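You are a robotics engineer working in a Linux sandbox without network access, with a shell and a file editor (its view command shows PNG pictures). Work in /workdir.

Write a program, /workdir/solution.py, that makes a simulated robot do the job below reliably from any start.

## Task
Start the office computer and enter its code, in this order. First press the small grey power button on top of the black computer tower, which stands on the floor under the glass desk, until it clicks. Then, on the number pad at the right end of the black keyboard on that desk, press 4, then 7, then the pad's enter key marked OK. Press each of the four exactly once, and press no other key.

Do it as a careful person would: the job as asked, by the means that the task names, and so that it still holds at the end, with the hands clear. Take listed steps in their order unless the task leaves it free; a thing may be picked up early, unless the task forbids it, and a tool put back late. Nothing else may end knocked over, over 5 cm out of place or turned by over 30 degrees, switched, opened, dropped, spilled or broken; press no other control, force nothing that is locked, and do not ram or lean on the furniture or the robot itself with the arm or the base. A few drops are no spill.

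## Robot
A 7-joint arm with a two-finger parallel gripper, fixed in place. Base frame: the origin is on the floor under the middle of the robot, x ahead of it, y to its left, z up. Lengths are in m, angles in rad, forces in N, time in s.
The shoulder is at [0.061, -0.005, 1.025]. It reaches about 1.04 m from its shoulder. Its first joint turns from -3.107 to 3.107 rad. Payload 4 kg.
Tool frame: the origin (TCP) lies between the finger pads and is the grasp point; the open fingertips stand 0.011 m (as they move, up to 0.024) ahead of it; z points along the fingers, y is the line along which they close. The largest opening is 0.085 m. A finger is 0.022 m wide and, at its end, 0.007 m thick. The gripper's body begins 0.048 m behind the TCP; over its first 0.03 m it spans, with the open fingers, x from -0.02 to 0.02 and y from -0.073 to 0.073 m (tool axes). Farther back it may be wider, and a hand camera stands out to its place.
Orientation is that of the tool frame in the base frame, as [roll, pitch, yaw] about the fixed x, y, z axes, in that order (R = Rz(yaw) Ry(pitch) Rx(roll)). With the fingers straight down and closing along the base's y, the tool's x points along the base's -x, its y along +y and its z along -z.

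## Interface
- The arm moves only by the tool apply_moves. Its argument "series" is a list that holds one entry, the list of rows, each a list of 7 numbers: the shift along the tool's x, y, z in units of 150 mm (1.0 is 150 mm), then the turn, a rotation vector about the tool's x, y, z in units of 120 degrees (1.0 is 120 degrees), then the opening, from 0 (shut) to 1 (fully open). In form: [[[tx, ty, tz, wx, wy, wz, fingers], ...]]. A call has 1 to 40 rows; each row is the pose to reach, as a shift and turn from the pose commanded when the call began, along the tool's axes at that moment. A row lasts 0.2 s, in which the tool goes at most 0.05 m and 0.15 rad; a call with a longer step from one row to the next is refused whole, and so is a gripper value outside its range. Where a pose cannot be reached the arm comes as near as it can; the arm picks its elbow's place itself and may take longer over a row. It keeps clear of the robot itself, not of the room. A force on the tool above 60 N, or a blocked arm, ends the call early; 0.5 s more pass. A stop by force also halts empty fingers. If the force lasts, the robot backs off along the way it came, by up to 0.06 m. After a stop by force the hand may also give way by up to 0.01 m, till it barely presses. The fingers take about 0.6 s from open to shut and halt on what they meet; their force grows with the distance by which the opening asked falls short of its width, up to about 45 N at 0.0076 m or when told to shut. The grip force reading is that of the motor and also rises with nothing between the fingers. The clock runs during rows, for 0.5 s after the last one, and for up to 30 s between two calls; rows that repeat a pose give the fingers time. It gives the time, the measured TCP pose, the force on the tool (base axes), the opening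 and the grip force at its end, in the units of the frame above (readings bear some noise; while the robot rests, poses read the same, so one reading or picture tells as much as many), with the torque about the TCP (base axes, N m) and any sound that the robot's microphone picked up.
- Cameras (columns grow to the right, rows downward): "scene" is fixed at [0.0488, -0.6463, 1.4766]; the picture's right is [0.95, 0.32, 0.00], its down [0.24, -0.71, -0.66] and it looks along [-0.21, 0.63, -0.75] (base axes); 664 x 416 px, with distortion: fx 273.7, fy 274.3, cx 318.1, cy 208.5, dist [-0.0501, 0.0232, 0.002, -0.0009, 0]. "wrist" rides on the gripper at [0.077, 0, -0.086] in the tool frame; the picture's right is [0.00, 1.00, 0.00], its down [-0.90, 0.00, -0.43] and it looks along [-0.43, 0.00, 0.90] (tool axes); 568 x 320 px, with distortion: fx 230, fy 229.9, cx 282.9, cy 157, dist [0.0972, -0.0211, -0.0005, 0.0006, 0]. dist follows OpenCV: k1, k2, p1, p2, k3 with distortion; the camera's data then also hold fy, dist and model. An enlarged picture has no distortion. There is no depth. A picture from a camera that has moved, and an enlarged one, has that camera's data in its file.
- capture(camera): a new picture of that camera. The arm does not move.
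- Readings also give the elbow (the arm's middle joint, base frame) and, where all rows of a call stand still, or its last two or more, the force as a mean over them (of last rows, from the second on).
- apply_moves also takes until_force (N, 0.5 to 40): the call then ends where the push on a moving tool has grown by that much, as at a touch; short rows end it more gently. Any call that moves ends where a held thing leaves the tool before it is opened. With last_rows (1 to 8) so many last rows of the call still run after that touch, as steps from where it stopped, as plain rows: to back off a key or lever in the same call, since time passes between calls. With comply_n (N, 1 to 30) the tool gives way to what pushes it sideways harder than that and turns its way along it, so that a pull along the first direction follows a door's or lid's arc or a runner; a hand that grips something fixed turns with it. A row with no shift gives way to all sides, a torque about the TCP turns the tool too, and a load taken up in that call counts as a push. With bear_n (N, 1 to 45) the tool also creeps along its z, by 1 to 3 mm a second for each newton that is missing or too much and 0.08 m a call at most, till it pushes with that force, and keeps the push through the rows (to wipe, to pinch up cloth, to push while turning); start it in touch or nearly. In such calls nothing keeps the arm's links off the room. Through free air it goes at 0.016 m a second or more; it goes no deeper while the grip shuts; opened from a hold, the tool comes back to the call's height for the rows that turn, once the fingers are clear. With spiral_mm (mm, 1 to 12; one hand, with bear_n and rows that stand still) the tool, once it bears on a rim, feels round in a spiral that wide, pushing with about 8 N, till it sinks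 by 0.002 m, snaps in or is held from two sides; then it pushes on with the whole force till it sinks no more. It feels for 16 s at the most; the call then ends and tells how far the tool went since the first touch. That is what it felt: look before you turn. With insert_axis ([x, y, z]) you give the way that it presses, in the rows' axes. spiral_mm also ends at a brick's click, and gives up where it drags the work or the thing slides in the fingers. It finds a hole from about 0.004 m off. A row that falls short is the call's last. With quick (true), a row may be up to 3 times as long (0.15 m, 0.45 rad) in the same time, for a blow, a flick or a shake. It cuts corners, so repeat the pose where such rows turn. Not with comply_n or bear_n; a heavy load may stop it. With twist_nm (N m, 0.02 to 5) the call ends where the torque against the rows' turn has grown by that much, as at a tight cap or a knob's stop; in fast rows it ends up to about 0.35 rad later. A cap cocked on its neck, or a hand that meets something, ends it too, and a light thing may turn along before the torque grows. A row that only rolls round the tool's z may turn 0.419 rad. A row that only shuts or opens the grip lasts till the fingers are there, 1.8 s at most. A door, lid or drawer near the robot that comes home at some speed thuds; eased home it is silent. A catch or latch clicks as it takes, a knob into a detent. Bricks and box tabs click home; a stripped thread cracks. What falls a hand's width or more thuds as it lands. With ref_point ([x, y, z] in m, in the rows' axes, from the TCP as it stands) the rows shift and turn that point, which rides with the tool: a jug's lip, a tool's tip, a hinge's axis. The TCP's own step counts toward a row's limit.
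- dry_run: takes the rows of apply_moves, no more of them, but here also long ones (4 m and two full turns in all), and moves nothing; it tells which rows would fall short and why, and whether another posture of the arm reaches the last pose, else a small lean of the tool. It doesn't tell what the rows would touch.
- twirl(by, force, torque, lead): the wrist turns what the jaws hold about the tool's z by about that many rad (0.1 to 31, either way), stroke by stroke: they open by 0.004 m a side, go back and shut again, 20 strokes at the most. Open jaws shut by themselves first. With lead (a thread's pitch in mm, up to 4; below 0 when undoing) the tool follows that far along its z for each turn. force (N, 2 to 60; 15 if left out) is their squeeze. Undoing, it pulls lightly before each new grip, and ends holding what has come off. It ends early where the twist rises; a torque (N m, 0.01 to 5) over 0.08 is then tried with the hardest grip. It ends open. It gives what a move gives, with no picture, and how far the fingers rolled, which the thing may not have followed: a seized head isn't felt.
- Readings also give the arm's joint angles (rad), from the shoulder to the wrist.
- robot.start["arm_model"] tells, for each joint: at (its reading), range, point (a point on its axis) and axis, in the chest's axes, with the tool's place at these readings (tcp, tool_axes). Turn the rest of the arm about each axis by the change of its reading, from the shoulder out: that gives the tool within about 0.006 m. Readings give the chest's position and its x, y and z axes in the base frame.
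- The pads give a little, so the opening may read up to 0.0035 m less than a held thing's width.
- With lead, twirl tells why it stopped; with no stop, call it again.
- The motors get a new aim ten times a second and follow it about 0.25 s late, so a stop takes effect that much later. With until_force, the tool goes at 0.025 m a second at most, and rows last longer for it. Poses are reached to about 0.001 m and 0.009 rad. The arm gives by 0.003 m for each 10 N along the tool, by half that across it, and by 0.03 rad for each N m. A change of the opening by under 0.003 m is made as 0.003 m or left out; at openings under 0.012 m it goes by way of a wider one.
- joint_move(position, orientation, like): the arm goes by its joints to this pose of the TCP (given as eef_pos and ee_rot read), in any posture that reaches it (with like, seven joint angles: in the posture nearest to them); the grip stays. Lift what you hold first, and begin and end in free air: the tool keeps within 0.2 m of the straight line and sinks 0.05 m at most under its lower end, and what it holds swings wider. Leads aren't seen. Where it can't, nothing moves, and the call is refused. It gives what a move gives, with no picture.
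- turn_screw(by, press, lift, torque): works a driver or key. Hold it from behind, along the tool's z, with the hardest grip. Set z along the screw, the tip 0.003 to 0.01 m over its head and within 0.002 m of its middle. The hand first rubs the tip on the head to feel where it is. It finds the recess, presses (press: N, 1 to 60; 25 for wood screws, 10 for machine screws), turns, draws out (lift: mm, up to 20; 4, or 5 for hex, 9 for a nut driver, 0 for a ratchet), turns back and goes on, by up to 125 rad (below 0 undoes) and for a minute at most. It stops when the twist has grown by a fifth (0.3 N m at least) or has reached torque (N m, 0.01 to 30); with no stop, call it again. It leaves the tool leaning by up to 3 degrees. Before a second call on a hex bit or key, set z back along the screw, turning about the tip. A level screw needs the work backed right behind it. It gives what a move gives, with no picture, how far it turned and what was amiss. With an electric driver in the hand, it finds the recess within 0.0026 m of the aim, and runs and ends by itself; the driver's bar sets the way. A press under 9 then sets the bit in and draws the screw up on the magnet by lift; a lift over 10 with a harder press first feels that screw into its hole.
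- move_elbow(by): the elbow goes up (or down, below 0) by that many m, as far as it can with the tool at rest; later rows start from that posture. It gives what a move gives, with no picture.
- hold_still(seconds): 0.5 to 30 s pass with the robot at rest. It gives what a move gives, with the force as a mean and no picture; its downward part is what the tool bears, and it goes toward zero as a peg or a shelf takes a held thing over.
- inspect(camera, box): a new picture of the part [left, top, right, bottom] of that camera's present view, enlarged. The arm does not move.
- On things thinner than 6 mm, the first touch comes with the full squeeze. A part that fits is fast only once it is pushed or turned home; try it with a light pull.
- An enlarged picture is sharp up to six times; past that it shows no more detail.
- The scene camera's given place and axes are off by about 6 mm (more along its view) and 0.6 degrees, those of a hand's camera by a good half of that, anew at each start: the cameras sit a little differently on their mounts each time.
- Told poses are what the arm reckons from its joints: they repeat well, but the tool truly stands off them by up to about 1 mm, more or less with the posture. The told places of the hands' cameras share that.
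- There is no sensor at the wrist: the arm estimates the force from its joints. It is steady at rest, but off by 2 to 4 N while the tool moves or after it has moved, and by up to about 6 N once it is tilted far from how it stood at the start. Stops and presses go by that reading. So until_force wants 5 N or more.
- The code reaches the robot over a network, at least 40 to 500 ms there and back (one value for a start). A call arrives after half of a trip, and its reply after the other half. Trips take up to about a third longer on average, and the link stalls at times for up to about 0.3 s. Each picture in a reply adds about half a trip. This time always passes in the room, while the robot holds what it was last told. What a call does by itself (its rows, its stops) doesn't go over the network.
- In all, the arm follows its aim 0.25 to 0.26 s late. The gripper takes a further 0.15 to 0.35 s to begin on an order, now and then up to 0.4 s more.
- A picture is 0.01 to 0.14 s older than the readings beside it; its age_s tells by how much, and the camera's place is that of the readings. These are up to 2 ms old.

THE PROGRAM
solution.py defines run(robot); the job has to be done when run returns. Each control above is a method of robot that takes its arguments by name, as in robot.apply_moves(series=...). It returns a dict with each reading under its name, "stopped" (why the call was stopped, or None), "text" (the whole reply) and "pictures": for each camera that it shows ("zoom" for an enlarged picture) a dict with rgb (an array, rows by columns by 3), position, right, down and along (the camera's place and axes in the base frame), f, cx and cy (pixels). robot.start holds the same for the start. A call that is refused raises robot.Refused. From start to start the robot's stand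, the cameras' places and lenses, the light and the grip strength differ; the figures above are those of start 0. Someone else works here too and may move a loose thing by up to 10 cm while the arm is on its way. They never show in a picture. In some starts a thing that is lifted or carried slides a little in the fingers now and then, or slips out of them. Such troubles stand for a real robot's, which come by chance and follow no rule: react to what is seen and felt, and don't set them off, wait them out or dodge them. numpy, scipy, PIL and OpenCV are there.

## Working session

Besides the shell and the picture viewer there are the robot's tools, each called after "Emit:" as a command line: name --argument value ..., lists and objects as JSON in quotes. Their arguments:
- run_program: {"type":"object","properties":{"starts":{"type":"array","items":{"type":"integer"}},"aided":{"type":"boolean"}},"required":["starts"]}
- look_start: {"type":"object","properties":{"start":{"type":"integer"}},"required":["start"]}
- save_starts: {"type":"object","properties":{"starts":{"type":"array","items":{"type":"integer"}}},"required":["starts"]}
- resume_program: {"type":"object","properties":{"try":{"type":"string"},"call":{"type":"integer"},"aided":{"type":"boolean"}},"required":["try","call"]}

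Start 0 reads:
clock: 0.0
eef_pos: [0.3961, 0.2165, 0.9514]
ee_rot: [3.142, 0.0, -3.14]
ft_force: [0.0, 0.0, 0.0]
moment: [0.0, 0.0, 0.0]
gripper_width: 0.0851
grasp_force: 0.0
joint angles: [0.229, 0.358, -0.454, 1.789, 0.18, 1.035, 2.393]
elbow: [0.202, 0.0269, 1.42]
chest position: [-0.0002, -0.0001, 1.0248]
chest axes: [[1.0, 0.0002, 0.0], [-0.0002, 1.0, 0.0], [0.0, 0.0, 1.0]]
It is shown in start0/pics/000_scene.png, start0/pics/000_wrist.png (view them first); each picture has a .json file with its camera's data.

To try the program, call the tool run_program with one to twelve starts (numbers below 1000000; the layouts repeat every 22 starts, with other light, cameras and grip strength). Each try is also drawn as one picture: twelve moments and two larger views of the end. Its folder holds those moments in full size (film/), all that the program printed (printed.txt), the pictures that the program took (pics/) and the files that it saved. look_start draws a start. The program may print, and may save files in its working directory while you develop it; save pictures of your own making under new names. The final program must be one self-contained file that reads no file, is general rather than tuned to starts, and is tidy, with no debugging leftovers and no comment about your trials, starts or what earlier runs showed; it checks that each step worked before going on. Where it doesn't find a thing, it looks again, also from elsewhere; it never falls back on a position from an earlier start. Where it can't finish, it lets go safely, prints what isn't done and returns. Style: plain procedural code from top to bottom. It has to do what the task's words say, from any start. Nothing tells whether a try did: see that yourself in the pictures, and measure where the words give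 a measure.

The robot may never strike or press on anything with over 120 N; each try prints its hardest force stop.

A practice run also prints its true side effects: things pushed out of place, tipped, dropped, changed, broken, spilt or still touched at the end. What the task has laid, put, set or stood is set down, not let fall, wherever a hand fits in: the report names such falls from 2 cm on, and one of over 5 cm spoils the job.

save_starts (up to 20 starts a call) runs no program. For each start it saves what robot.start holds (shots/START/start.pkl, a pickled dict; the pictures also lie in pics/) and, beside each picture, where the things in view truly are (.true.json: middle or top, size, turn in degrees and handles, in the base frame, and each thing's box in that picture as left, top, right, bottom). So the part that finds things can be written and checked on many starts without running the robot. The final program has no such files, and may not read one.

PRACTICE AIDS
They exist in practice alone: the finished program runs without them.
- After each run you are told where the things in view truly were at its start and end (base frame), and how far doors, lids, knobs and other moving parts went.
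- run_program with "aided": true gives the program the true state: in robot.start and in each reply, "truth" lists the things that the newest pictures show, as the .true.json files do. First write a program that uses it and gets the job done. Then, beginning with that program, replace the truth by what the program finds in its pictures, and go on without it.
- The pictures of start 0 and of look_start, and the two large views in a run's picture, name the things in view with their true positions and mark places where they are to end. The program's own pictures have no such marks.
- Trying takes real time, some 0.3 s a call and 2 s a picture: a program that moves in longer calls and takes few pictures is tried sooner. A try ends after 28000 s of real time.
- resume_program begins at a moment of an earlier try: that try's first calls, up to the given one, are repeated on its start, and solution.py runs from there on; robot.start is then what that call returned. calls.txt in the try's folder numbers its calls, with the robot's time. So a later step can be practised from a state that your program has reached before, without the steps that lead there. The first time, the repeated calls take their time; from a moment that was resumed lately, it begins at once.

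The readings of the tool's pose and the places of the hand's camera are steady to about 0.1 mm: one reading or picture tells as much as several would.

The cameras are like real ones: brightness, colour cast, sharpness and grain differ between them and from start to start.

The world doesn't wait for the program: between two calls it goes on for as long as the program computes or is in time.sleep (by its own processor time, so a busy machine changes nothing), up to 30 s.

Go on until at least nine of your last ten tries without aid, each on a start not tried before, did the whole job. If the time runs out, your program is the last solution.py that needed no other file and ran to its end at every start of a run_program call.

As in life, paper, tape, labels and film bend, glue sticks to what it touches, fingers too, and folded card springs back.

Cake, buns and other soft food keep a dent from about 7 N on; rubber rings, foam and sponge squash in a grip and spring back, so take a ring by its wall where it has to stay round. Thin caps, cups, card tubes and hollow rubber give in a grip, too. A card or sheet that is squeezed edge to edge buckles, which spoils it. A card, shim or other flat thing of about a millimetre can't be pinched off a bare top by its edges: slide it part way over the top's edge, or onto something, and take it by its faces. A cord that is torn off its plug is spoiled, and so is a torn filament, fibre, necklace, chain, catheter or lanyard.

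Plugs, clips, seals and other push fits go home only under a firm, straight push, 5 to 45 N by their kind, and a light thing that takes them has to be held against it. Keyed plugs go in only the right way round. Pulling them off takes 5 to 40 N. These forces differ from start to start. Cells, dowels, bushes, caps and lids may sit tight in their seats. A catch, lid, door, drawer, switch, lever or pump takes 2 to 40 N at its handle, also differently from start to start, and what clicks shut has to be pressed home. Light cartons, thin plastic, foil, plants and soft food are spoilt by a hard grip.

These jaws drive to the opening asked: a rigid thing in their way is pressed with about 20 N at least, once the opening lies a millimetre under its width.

```bash
cd /workdir; ls -laR . | head -50; cat start0/pics/*.json
```

```text
.:
total 16
drwxr-xr-x  4 agent agent 4096 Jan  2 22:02 .
drwxr-xr-x 22 root  root  4096 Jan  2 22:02 ..
drwxr-xr-x  2 agent agent 4096 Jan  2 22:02 pics
drwxr-xr-x  3 agent agent 4096 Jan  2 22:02 start0

./pics:
total 8
drwxr-xr-x 2 agent agent 4096 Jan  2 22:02 .
drwxr-xr-x 4 agent agent 4096 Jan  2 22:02 ..

./start0:
total 12
drwxr-xr-x 3 agent agent 4096 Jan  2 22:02 .
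drwxr-xr-x 4 agent agent 4096 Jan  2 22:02 ..
drwxr-xr-x 2 agent agent 4096 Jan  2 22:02 pics

./start0/pics:
total 756
drwxr-xr-x 2 agent agent   4096 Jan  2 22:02 .
drwxr-xr-x 3 agent agent   4096 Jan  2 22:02 ..
-rw-r--r-- 1 agent agent    275 Jan  1  1970 000_scene.json
-rw-r--r-- 1 agent agent 447770 Jan  1  1970 000_scene.png
-rw-r--r-- 1 agent agent    272 Jan  1  1970 000_wrist.json
-rw-r--r-- 1 agent agent 307145 Jan  1  1970 000_wrist.png
{"position": [0.0488, -0.6463, 1.4766], "right": [0.9462, 0.3236, 0.0], "down": [0.2428, -0.7098, -0.6612], "along": [-0.214, 0.6256, -0.7502], "f": 273.7, "cx": 318.1, "cy": 208.5, "fy": 274.3, "dist": [-0.0501, 0.0232, 0.002, -0.0009, 0], "model": "radial", "age_s": 0.087}{"position": [0.3197, 0.2173, 1.0381], "right": [-0.0017, 1.0, -0.0], "down": [0.9022, 0.0015, 0.4313], "along": [0.4313, 0.0008, -0.9022], "f": 230.0, "cx": 282.9, "cy": 157.0, "fy": 229.9, "dist": [0.0972, -0.0211, -0.0005, 0.0006, 0], "model": "radial", "age_s": 0.027}
```

View /workdir/start0/pics/000_scene.png

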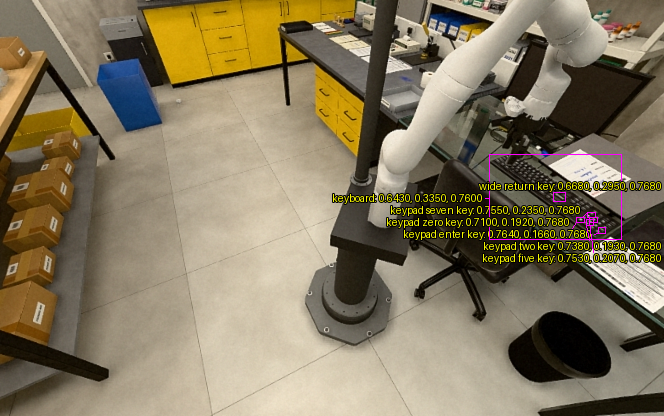

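View /workdir/start0/pics/000_wrist.png

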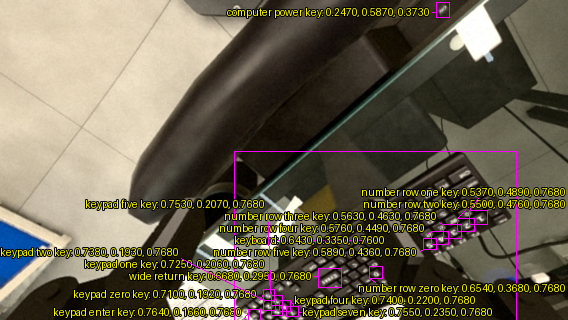

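Emit:
save_starts --starts '[0,1,2,3,4,5,6,7,8,9,10,11,12,13,14,15,16,17,18,19]'

```text
shots/0: start.pkl, pics/000_scene.true.json, pics/000_wrist.true.json
shots/1: start.pkl, pics/000_scene.true.json, pics/000_wrist.true.json
shots/2: start.pkl, pics/000_scene.true.json, pics/000_wrist.true.json
shots/3: start.pkl, pics/000_scene.true.json, pics/000_wrist.true.json
shots/4: start.pkl, pics/000_scene.true.json, pics/000_wrist.true.json
shots/5: start.pkl, pics/000_scene.true.json, pics/000_wrist.true.json
shots/6: start.pkl, pics/000_scene.true.json, pics/000_wrist.true.json
shots/7: start.pkl, pics/000_scene.true.json, pics/000_wrist.true.json
shots/8: start.pkl, pics/000_scene.true.json, pics/000_wrist.true.json
shots/9: start.pkl, pics/000_scene.true.json, pics/000_wrist.true.json
shots/10: start.pkl, pics/000_scene.true.json, pics/000_wrist.true.json
shots/11: start.pkl, pics/000_scene.true.json, pics/000_wrist.true.json
shots/12: start.pkl, pics/000_scene.true.json, pics/000_wrist.true.json
shots/13: start.pkl, pics/000_scene.true.json, pics/000_wrist.true.json
shots/14: start.pkl, pics/000_scene.true.json, pics/000_wrist.true.json
shots/15: start.pkl, pics/000_scene.true.json, pics/000_wrist.true.json
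shots/16: start.pkl, pics/000_scene.true.json, pics/000_wrist.true.json
shots/17: start.pkl, pics/000_scene.true.json, pics/000_wrist.true.json
shots/18: start.pkl, pics/000_scene.true.json, pics/000_wrist.true.json
shots/19: start.pkl, pics/000_scene.true.json, pics/000_wrist.true.json
```

Emit:
save_starts --starts '[20,21,22,23]'

```text
shots/20: start.pkl, pics/000_scene.true.json, pics/000_wrist.true.json
shots/21: start.pkl, pics/000_scene.true.json, pics/000_wrist.true.json
shots/22: start.pkl, pics/000_scene.true.json, pics/000_wrist.true.json
shots/23: start.pkl, pics/000_scene.true.json, pics/000_wrist.true.json
```

```bash
cd /workdir; ls -R shots/0; cat shots/0/pics/000_wrist.true.json; echo; cat shots/0/pics/000_scene.true.json; echo; python3 -c "
import pickle
d=pickle.load(open('shots/0/start.pkl','rb'))
for k,v in d.items():
    if k=='pictures':
        for c,p in v.items(): print(c,{a:(b if a!='rgb' else b.shape) for a,b in p.items()})
    else: print(k,v)
"; nproc; python3 -c "import cv2,scipy,numpy;print(cv2.__version__,scipy.__version__,numpy.__version__)"; pip list 2>/dev/null
```

```text
shots/0:
pics
start.pkl

shots/0/pics:
000_scene.json
000_scene.png
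000_scene.true.json
000_wrist.json
000_wrist.png
000_wrist.true.json
{"time_s": 0.0, "things": [{"name": "computer power key", "centre": [0.247, 0.587, 0.373], "handles": [[0.247, 0.587, 0.375]], "moves": "slides", "axis": [0.0, 0.0, -1.0], "now": -0.0, "shut_open": [0.0, 0.002], "box": [436, 2, 449, 17]}, {"name": "keypad four key", "centre": [0.74, 0.22, 0.768], "handles": [[0.74, 0.22, 0.771]], "moves": "slides", "axis": [0.0, 0.0, -1.0], "now": -0.0, "shut_open": [0.0, 0.002], "box": [279, 300, 290, 311]}, {"name": "keypad seven key", "centre": [0.755, 0.235, 0.768], "handles": [[0.755, 0.235, 0.771]], "moves": "slides", "axis": [0.0, 0.0, -1.0], "now": -0.0, "shut_open": [0.0, 0.002], "box": [286, 306, 298, 316]}, {"name": "keypad enter key", "centre": [0.764, 0.166, 0.768], "handles": [[0.764, 0.166, 0.771]], "moves": "slides", "axis": [0.0, 0.0, -1.0], "now": -0.0, "shut_open": [0.0, 0.002], "box": [248, 309, 260, 320]}, {"name": "keyboard", "centre": [0.643, 0.335, 0.76], "size": [0.44, 0.14, 0.021], "yaw": -46.0, "tilt": 0, "foot_top_z": [0.75, 0.771], "box": [234, 151, 516, 330]}, {"name": "wide return key", "centre": [0.668, 0.295, 0.768], "handles": [[0.668, 0.295, 0.771]], "moves": "slides", "axis": [0.0, 0.0, -1.0], "now": -0.0, "shut_open": [0.0, 0.002], "box": [318, 268, 341, 287]}, {"name": "number row five key", "centre": [0.589, 0.436, 0.768], "handles": [[0.589, 0.436, 0.771]], "moves": "slides", "axis": [0.0, 0.0, -1.0], "now": -0.0, "shut_open": [0.0, 0.002], "box": [423, 238, 436, 249]}, {"name": "number row four key", "centre": [0.576, 0.449, 0.768], "handles": [[0.576, 0.449, 0.771]], "moves": "slides", "axis": [0.0, 0.0, -1.0], "now": -0.0, "shut_open": [0.0, 0.002], "box": [431, 231, 448, 244]}, {"name": "number row three key", "centre": [0.563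, 0.463, 0.768], "handles": [[0.563, 0.463, 0.771]], "moves": "slides", "axis": [0.0, 0.0, -1.0], "now": -0.0, "shut_open": [0.0, 0.002], "box": [443, 224, 461, 238]}, {"name": "number row zero key", "centre": [0.654, 0.368, 0.768], "handles": [[0.654, 0.368, 0.771]], "moves": "slides", "axis": [0.0, 0.0, -1.0], "now": -0.0, "shut_open": [0.0, 0.002], "box": [369, 266, 382, 278]}, {"name": "number row two key", "centre": [0.55, 0.476, 0.768], "handles": [[0.55, 0.476, 0.771]], "moves": "slides", "axis": [0.0, 0.0, -1.0], "now": -0.0, "shut_open": [0.0, 0.002], "box": [457, 218, 474, 231]}, {"name": "number row one key", "centre": [0.537, 0.489, 0.768], "handles": [[0.537, 0.489, 0.771]], "moves": "slides", "axis": [0.0, 0.0, -1.0], "now": -0.0, "shut_open": [0.0, 0.002], "box": [469, 210, 487, 224]}, {"name": "keypad zero key", "centre": [0.71, 0.192, 0.768], "handles": [[0.71, 0.192, 0.771]], "moves": "slides", "axis": [0.0, 0.0, -1.0], "now": -0.0, "shut_open": [0.0, 0.002], "box": [263, 289, 274, 300]}, {"name": "keypad one key", "centre": [0.725, 0.206, 0.768], "handles": [[0.725, 0.206, 0.771]], "moves": "slides", "axis": [0.0, 0.0, -1.0], "now": -0.0, "shut_open": [0.0, 0.002], "box": [271, 295, 282, 305]}, {"name": "keypad two key", "centre": [0.738, 0.193, 0.768], "handles": [[0.738, 0.193, 0.771]], "moves": "slides", "axis": [0.0, 0.0, -1.0], "now": -0.0, "shut_open": [0.0, 0.002], "box": [263, 300, 275, 310]}, {"name": "keypad five key", "centre": [0.753, 0.207, 0.768], "handles": [[0.753, 0.207, 0.771]], "moves": "slides", "axis": [0.0, 0.0, -1.0], "now": -0.0, "shut_open": [0.0, 0.002], "box": [271, 305, 282, 315]}]}
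{"time_s": 0.0, "things": [{"name": "computer power key", "centre": [0.247, 0.587, 0.373], "handles": [[0.247, 0.587, 0.375]], "moves": "slides", "axis": [0.0, 0.0, -1.0], "now": -0.0, "shut_open": [0.0, 0.002]}, {"name": "keypad four key", "centre": [0.74, 0.22, 0.768], "handles": [[0.74, 0.22, 0.771]], "moves": "slides", "axis": [0.0, 0.0, -1.0], "now": -0.0, "shut_open": [0.0, 0.002]}, {"name": "keypad seven key", "centre": [0.755, 0.235, 0.768], "handles": [[0.755, 0.235, 0.771]], "moves": "slides", "axis": [0.0, 0.0, -1.0], "now": -0.0, "shut_open": [0.0, 0.002], "box": [587, 212, 595, 217]}, {"name": "keypad enter key", "centre": [0.764, 0.166, 0.768], "handles": [[0.764, 0.166, 0.771]], "moves": "slides", "axis": [0.0, 0.0, -1.0], "now": -0.0, "shut_open": [0.0, 0.002], "box": [598, 227, 605, 233]}, {"name": "keyboard", "centre": [0.643, 0.335, 0.76], "size": [0.44, 0.14, 0.021], "yaw": -46.0, "tilt": 0, "foot_top_z": [0.75, 0.771], "box": [489, 154, 621, 239]}, {"name": "wide return key", "centre": [0.668, 0.295, 0.768], "handles": [[0.668, 0.295, 0.771]], "moves": "slides", "axis": [0.0, 0.0, -1.0], "now": -0.0, "shut_open": [0.0, 0.002], "box": [553, 192, 565, 201]}, {"name": "number row five key", "centre": [0.589, 0.436, 0.768], "handles": [[0.589, 0.436, 0.771]], "moves": "slides", "axis": [0.0, 0.0, -1.0], "now": -0.0, "shut_open": [0.0, 0.002]}, {"name": "number row four key", "centre": [0.576, 0.449, 0.768], "handles": [[0.576, 0.449, 0.771]], "moves": "slides", "axis": [0.0, 0.0, -1.0], "now": -0.0, "shut_open": [0.0, 0.002]}, {"name": "number row three key", "centre": [0.563, 0.463, 0.768], "handles": [[0.563, 0.463, 0.771]], "moves": "slides", "axis": [0.0, 0.0, -1.0], "now": -0.0, "shut_open": [0.0, 0.002]}, {"name": "number row zero key", "centre": [0.654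, 0.368, 0.768], "handles": [[0.654, 0.368, 0.771]], "moves": "slides", "axis": [0.0, 0.0, -1.0], "now": -0.0, "shut_open": [0.0, 0.002]}, {"name": "number row two key", "centre": [0.55, 0.476, 0.768], "handles": [[0.55, 0.476, 0.771]], "moves": "slides", "axis": [0.0, 0.0, -1.0], "now": -0.0, "shut_open": [0.0, 0.002]}, {"name": "number row one key", "centre": [0.537, 0.489, 0.768], "handles": [[0.537, 0.489, 0.771]], "moves": "slides", "axis": [0.0, 0.0, -1.0], "now": -0.0, "shut_open": [0.0, 0.002]}, {"name": "keypad zero key", "centre": [0.71, 0.192, 0.768], "handles": [[0.71, 0.192, 0.771]], "moves": "slides", "axis": [0.0, 0.0, -1.0], "now": -0.0, "shut_open": [0.0, 0.002], "box": [576, 217, 584, 222]}, {"name": "keypad one key", "centre": [0.725, 0.206, 0.768], "handles": [[0.725, 0.206, 0.771]], "moves": "slides", "axis": [0.0, 0.0, -1.0], "now": -0.0, "shut_open": [0.0, 0.002]}, {"name": "keypad two key", "centre": [0.738, 0.193, 0.768], "handles": [[0.738, 0.193, 0.771]], "moves": "slides", "axis": [0.0, 0.0, -1.0], "now": -0.0, "shut_open": [0.0, 0.002], "box": [586, 219, 593, 225]}, {"name": "keypad five key", "centre": [0.753, 0.207, 0.768], "handles": [[0.753, 0.207, 0.771]], "moves": "slides", "axis": [0.0, 0.0, -1.0], "now": -0.0, "shut_open": [0.0, 0.002], "box": [589, 217, 597, 222]}]}
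stopped None
text clock: 0.0
eef_pos: [0.3961, 0.2165, 0.9514]
ee_rot: [3.142, 0.0, -3.14]
ft_force: [0.0, 0.0, 0.0]
moment: [0.0, 0.0, 0.0]
gripper_width: 0.0851
grasp_force: 0.0
joint angles: [0.229, 0.358, -0.454, 1.789, 0.18, 1.035, 2.393]
elbow: [0.202, 0.0269, 1.42]
chest position: [-0.0002, -0.0001, 1.0248]
chest axes: [[1.0, 0.0002, 0.0], [-0.0002, 1.0, 0.0], [0.0, 0.0, 1.0]]
clock 0.0
eef_pos [0.3961, 0.2165, 0.9514]
ee_rot [3.142, 0.0, -3.14]
ft_force [0.0, 0.0, 0.0]
moment [0.0, 0.0, 0.0]
gripper_width 0.0851
grasp_force 0.0
joint angles [0.229, 0.358, -0.454, 1.789, 0.18, 1.035, 2.393]
elbow [0.202, 0.0269, 1.42]
chest position [-0.0002, -0.0001, 1.0248]
chest axes [[1.0, 0.0002, 0.0], [-0.0002, 1.0, 0.0], [0.0, 0.0, 1.0]]
scene {'position': array([ 0.0488, -0.6463,  1.4766]), 'right': array([0.9462, 0.3236, 0.    ]), 'down': array([ 0.2428, -0.7098, -0.6612]), 'along': array([-0.214 ,  0.6256, -0.7502]), 'f': 273.7, 'cx': 318.1, 'cy': 208.5, 'fy': 274.3, 'dist': array([-0.0501,  0.0232,  0.002 , -0.0009,  0.    ]), 'model': 'radial', 'age_s': 0.087, 'rgb': (416, 664, 3)}
wrist {'position': array([0.3197, 0.2173, 1.0381]), 'right': array([-0.0017,  1.    , -0.    ]), 'down': array([0.9022, 0.0015, 0.4313]), 'along': array([ 4.313e-01,  8.000e-04, -9.022e-01]), 'f': 230.0, 'cx': 282.9, 'cy': 157.0, 'fy': 229.9, 'dist': array([ 0.0972, -0.0211, -0.0005,  0.0006,  0.    ]), 'model': 'radial', 'age_s': 0.027, 'rgb': (320, 568, 3)}
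arm_model {'at': [0.22846, 0.35727, -0.45413, 1.78931, 0.17925, 1.03515, 2.3932], 'range': [[-3.05433, 3.05433], [-2.19911, 2.19911], [-3.05433, 3.05433], [0.03491, 2.53073], [-3.05433, 3.05433], [-2.04204, 2.04204], [-3.05433, 3.05433]], 'point': [[0.06, 0.0, -0.1284], [0.0612, -0.0052, 0.0], [0.1343, 0.0052, 0.1971], [0.2021, 0.0268, 0.3952], [0.3295, 0.154, 0.2899], [0.3961, 0.2162, 0.2359], [0.3961, 0.2164, 0.0684]], 'axis': [[0.0, 0.0, 1.0], [-0.2264, 0.974, 0.0], [-0.3406, -0.0792, -0.9369], [-0.6037, 0.7823, 0.1534], [-0.6298, -0.586, 0.5099], [-0.6812, 0.7321, -0.0001], [-0.0005, -0.0003, 1.0]], 'slides': [False, False, False, False, False, False, False], 'tcp': [0.3961, 0.2164, -0.0736], 'tool_axes': [[-1.0, -0.0011, -0.0005], [-0.0011, 1.0, 0.0003], [0.0005, 0.0003, -1.0]]}
2
4.12.0 1.16.1 2.3.5
```

```bash
cd /workdir; cat > tab.py <<'E'
import pickle,json,numpy as np
from PIL import Image
for s in range(24):
    d=pickle.load(open(f'shots/{s}/start.pkl','rb'))
    T={}
    for c in ('scene','wrist'):
        for t in json.load(open(f'shots/{s}/pics/000_{c}.true.json'))['things']:
            T.setdefault(t['name'],t)
    g=lambda n:T.get(n,{}).get('centre')
    print(s,d['eef_pos'],d['ee_rot'],'pw',g('computer power key'),'kb',g('keyboard'),T.get('keyboard',{}).get('yaw'),'4',g('keypad four key'),'cam',d['pictures']['scene']['position'], len(T))
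    print('   ',d['joint angles'],d['chest position'])
for c,(w,h) in (('scene',(664,416)),('wrist',(568,320))):
  for k in range(2):
    im=Image.new('RGB',(w*3,h*4))
    for i in range(12):
        s=k*12+i
        d=pickle.load(open(f'shots/{s}/start.pkl','rb'))
        im.paste(Image.fromarray(d['pictures'][c]['rgb']),((i%3)*w,(i//3)*h))
    im.save(f'pics/m_{c}{k}.png')
E
python3 tab.py
```

```text
0 [0.3961, 0.2165, 0.9514] [3.142, 0.0, -3.14] pw [0.247, 0.587, 0.373] kb [0.643, 0.335, 0.76] -46.0 4 [0.74, 0.22, 0.768] cam [ 0.0488 -0.6463  1.4766] 16
    [0.229, 0.358, -0.454, 1.789, 0.18, 1.035, 2.393] [-0.0002, -0.0001, 1.0248]
1 [0.4495, -0.0964, 1.0544] [3.141, 0.0, -3.142] pw [0.64, 0.29, 0.373] kb [0.741, -0.168, 0.76] -91.0 4 [0.729, -0.318, 0.768] cam [ 0.2235 -0.6474  1.4771] 16
    [0.236, 0.246, 0.621, 1.587, -0.145, 1.356, -2.738] [-0.0001, 0.0001, 1.0246]
2 [0.5217, -0.1877, 0.9779] [-3.141, 0.002, 3.142] pw None kb [0.691, -0.168, 0.76] -91.0 4 [0.679, -0.318, 0.768] cam [ 0.2207 -0.4979  1.4756] 16
    [0.031, 0.559, 0.698, 1.433, -0.363, 1.279, -2.445] [-0.0002, 0.0001, 1.0249]
3 [0.1552, 0.4594, 1.0082] [-3.142, 0.0, -3.142] pw [0.248, 0.587, 0.373] kb None None 4 [0.74, 0.22, 0.768] cam [ 0.2198 -0.6446  1.3188] 4
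    [1.372, 0.412, 0.01, 1.457, -0.005, 1.272, 1.782] [0.0001, 0.0002, 1.0247]
4 [0.4585, 0.031, 1.0347] [3.142, -0.002, -3.142] pw [0.64, 0.29, 0.373] kb [0.741, -0.168, 0.76] -91.0 4 [0.729, -0.318, 0.768] cam [ 0.2193 -0.6452  1.4777] 14
    [-0.684, 0.44, -1.117, 1.599, 0.401, 1.36, 2.66] [0.0, -0.0001, 1.0248]
5 [0.2542, -0.3832, 1.0432] [3.141, 0.0, 3.14] pw [0.59, 0.29, 0.373] kb None None 4 [0.679, -0.318, 0.768] cam [0.2236 0.6468 1.3176] 4
    [-1.094, 0.298, 0.014, 1.51, -0.003, 1.333, -2.033] [-0.0001, -0.0001, 1.0249]
6 [0.3895, 0.3789, 0.9807] [3.141, 0.0, 3.142] pw [0.247, 0.587, 0.373] kb [0.643, 0.335, 0.76] -46.0 4 [0.74, 0.22, 0.768] cam [ 0.0537 -0.6466  1.4779] 16
    [0.859, 0.508, 0.01, 1.393, -0.005, 1.241, 2.293] [0.0, -0.0001, 1.025]
7 [0.4333, -0.3274, 1.0512] [-3.142, 0.0, 3.141] pw [0.64, 0.29, 0.373] kb None None 4 [0.729, -0.318, 0.768] cam [ 0.2192 -0.6459  1.4768] 15
    [-0.55, 0.457, 0.286, 1.257, -0.126, 1.443, -2.318] [-0.0003, 0.0001, 1.025]
8 [0.5387, 0.072, 0.9705] [-3.141, 0.0, -3.141] pw [0.54, 0.34, 0.373] kb [0.641, -0.118, 0.76] -91.0 4 [0.629, -0.268, 0.768] cam [ 0.224  -0.6478  1.3173] 16
    [-0.393, 0.66, -0.949, 1.459, 0.543, 1.3, 2.541] [-0.0001, -0.0001, 1.0249]
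9 [0.4832, -0.2475, 1.0096] [3.141, -0.002, -3.142] pw [0.64, 0.29, 0.373] kb [0.741, -0.168, 0.76] -91.0 4 [0.729, -0.318, 0.768] cam [0.0541 0.4974 1.4777] 16
    [-0.173, 0.494, 0.583, 1.391, -0.272, 1.339, -2.377] [0.0001, -0.0, 1.0248]
10 [0.2939, -0.3538, 0.9921] [-3.141, 0.0, -3.142] pw [0.54, 0.34, 0.373] kb None None 4 [0.629, -0.268, 0.768] cam [0.05   0.4963 1.4765] 15
    [-0.993, 0.325, -0.003, 1.644, 0.0, 1.173, -2.152] [0.0, 0.0001, 1.0248]
11 [0.5378, -0.0774, 0.9848] [3.141, 0.0, 3.142] pw [0.54, 0.34, 0.373] kb [0.641, -0.118, 0.76] -91.0 4 [0.629, -0.268, 0.768] cam [0.2198 0.6459 1.3169] 16
    [0.272, 0.518, 0.698, 1.471, -0.34, 1.274, -2.681] [0.0001, 0.0001, 1.0249]
12 [0.5183, -0.1645, 1.0228] [-3.142, 0.002, -3.141] pw [0.54, 0.34, 0.373] kb [0.641, -0.118, 0.76] -91.0 4 [0.629, -0.268, 0.768] cam [ 0.2213 -0.496   1.317 ] 16
    [0.099, 0.501, 0.737, 1.379, -0.335, 1.386, -2.508] [0.0, -0.0002, 1.0248]
13 [0.5359, -0.0902, 0.9907] [3.14, 0.002, 3.14] pw [0.59, 0.29, 0.373] kb [0.691, -0.168, 0.76] -91.0 4 [0.679, -0.318, 0.768] cam [0.0522 0.6461 1.3173] 16
    [0.279, 0.527, 0.761, 1.461, -0.37, 1.3, -2.63] [-0.0, -0.0, 1.0248]
14 [0.4583, 0.0411, 1.032] [-3.141, 0.0, -3.14] pw [0.59, 0.29, 0.373] kb [0.691, -0.168, 0.76] -91.0 4 [0.679, -0.318, 0.768] cam [ 0.2234 -0.6482  1.4765] 14
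    [-0.658, 0.443, -1.119, 1.604, 0.407, 1.351, 2.63] [-0.0, 0.0002, 1.0249]
15 [0.3465, -0.3173, 0.9666] [3.141, 0.0, 3.14] pw [0.59, 0.29, 0.373] kb [0.691, -0.168, 0.76] -91.0 4 [0.679, -0.318, 0.768] cam [0.053  0.4965 1.3174] 16
    [-0.792, 0.356, 0.065, 1.686, -0.026, 1.1, -2.278] [-0.0001, 0.0001, 1.0247]
16 [0.51, -0.1871, 1.0267] [3.141, 0.0, 3.141] pw [0.59, 0.29, 0.373] kb [0.691, -0.168, 0.76] -91.0 4 [0.679, -0.318, 0.768] cam [ 0.2232 -0.4984  1.4764] 16
    [0.031, 0.494, 0.703, 1.367, -0.318, 1.395, -2.473] [0.0001, -0.0001, 1.025]
17 [0.3435, -0.4139, 0.9739] [-3.142, 0.0, 3.14] pw [0.59, 0.29, 0.373] kb None None 4 [0.679, -0.318, 0.768] cam [0.222  0.4959 1.3174] 15
    [-0.956, 0.511, 0.026, 1.41, -0.014, 1.22, -2.161] [0.0, 0.0001, 1.0248]
18 [0.5268, -0.1331, 0.998] [3.141, 0.0, 3.142] pw [0.54, 0.34, 0.373] kb [0.641, -0.118, 0.76] -91.0 4 [0.629, -0.268, 0.768] cam [0.0545 0.4989 1.3174] 16
    [0.185, 0.524, 0.759, 1.44, -0.363, 1.323, -2.545] [-0.0001, -0.0001, 1.0248]
19 [0.4984, -0.2635, 0.9641] [3.142, -0.002, -3.142] pw [0.59, 0.29, 0.373] kb [0.691, -0.168, 0.76] -91.0 4 [0.679, -0.318, 0.768] cam [ 0.2225 -0.6491  1.4758] 16
    [-0.265, 0.565, 0.466, 1.401, -0.258, 1.237, -2.388] [0.0001, -0.0, 1.0248]
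20 [0.5144, -0.1752, 1.0013] [-3.14, 0.0, 3.14] pw [0.59, 0.29, 0.373] kb [0.691, -0.168, 0.76] -91.0 4 [0.679, -0.318, 0.768] cam [0.2195 0.6469 1.4761] 16
    [0.063, 0.511, 0.705, 1.426, -0.333, 1.323, -2.484] [0.0, 0.0001, 1.0248]
21 [0.4505, -0.0922, 1.0396] [-3.142, 0.0, 3.14] pw [0.59, 0.29, 0.373] kb [0.691, -0.168, 0.76] -91.0 4 [0.679, -0.318, 0.768] cam [ 0.2235 -0.6483  1.4767] 16
    [0.312, 0.267, 0.714, 1.627, -0.18, 1.316, -2.71] [-0.0, -0.0, 1.0246]
22 [0.2209, 0.4032, 0.9554] [3.142, 0.0, 3.141] pw [0.248, 0.587, 0.373] kb None None 4 None cam [ 0.2239 -0.4966  1.4782] 5
    [1.173, 0.386, -0.021, 1.682, 0.009, 1.073, 1.946] [-0.0002, 0.0, 1.0248]
23 [0.3381, -0.3118, 1.057] [-3.141, 0.0, -3.141] pw [0.64, 0.29, 0.373] kb None None 4 [0.729, -0.318, 0.768] cam [0.0521 0.4958 1.3175] 4
    [-0.846, 0.265, 0.0, 1.511, 0.0, 1.365, -2.295] [-0.0002, -0.0, 1.025]
```

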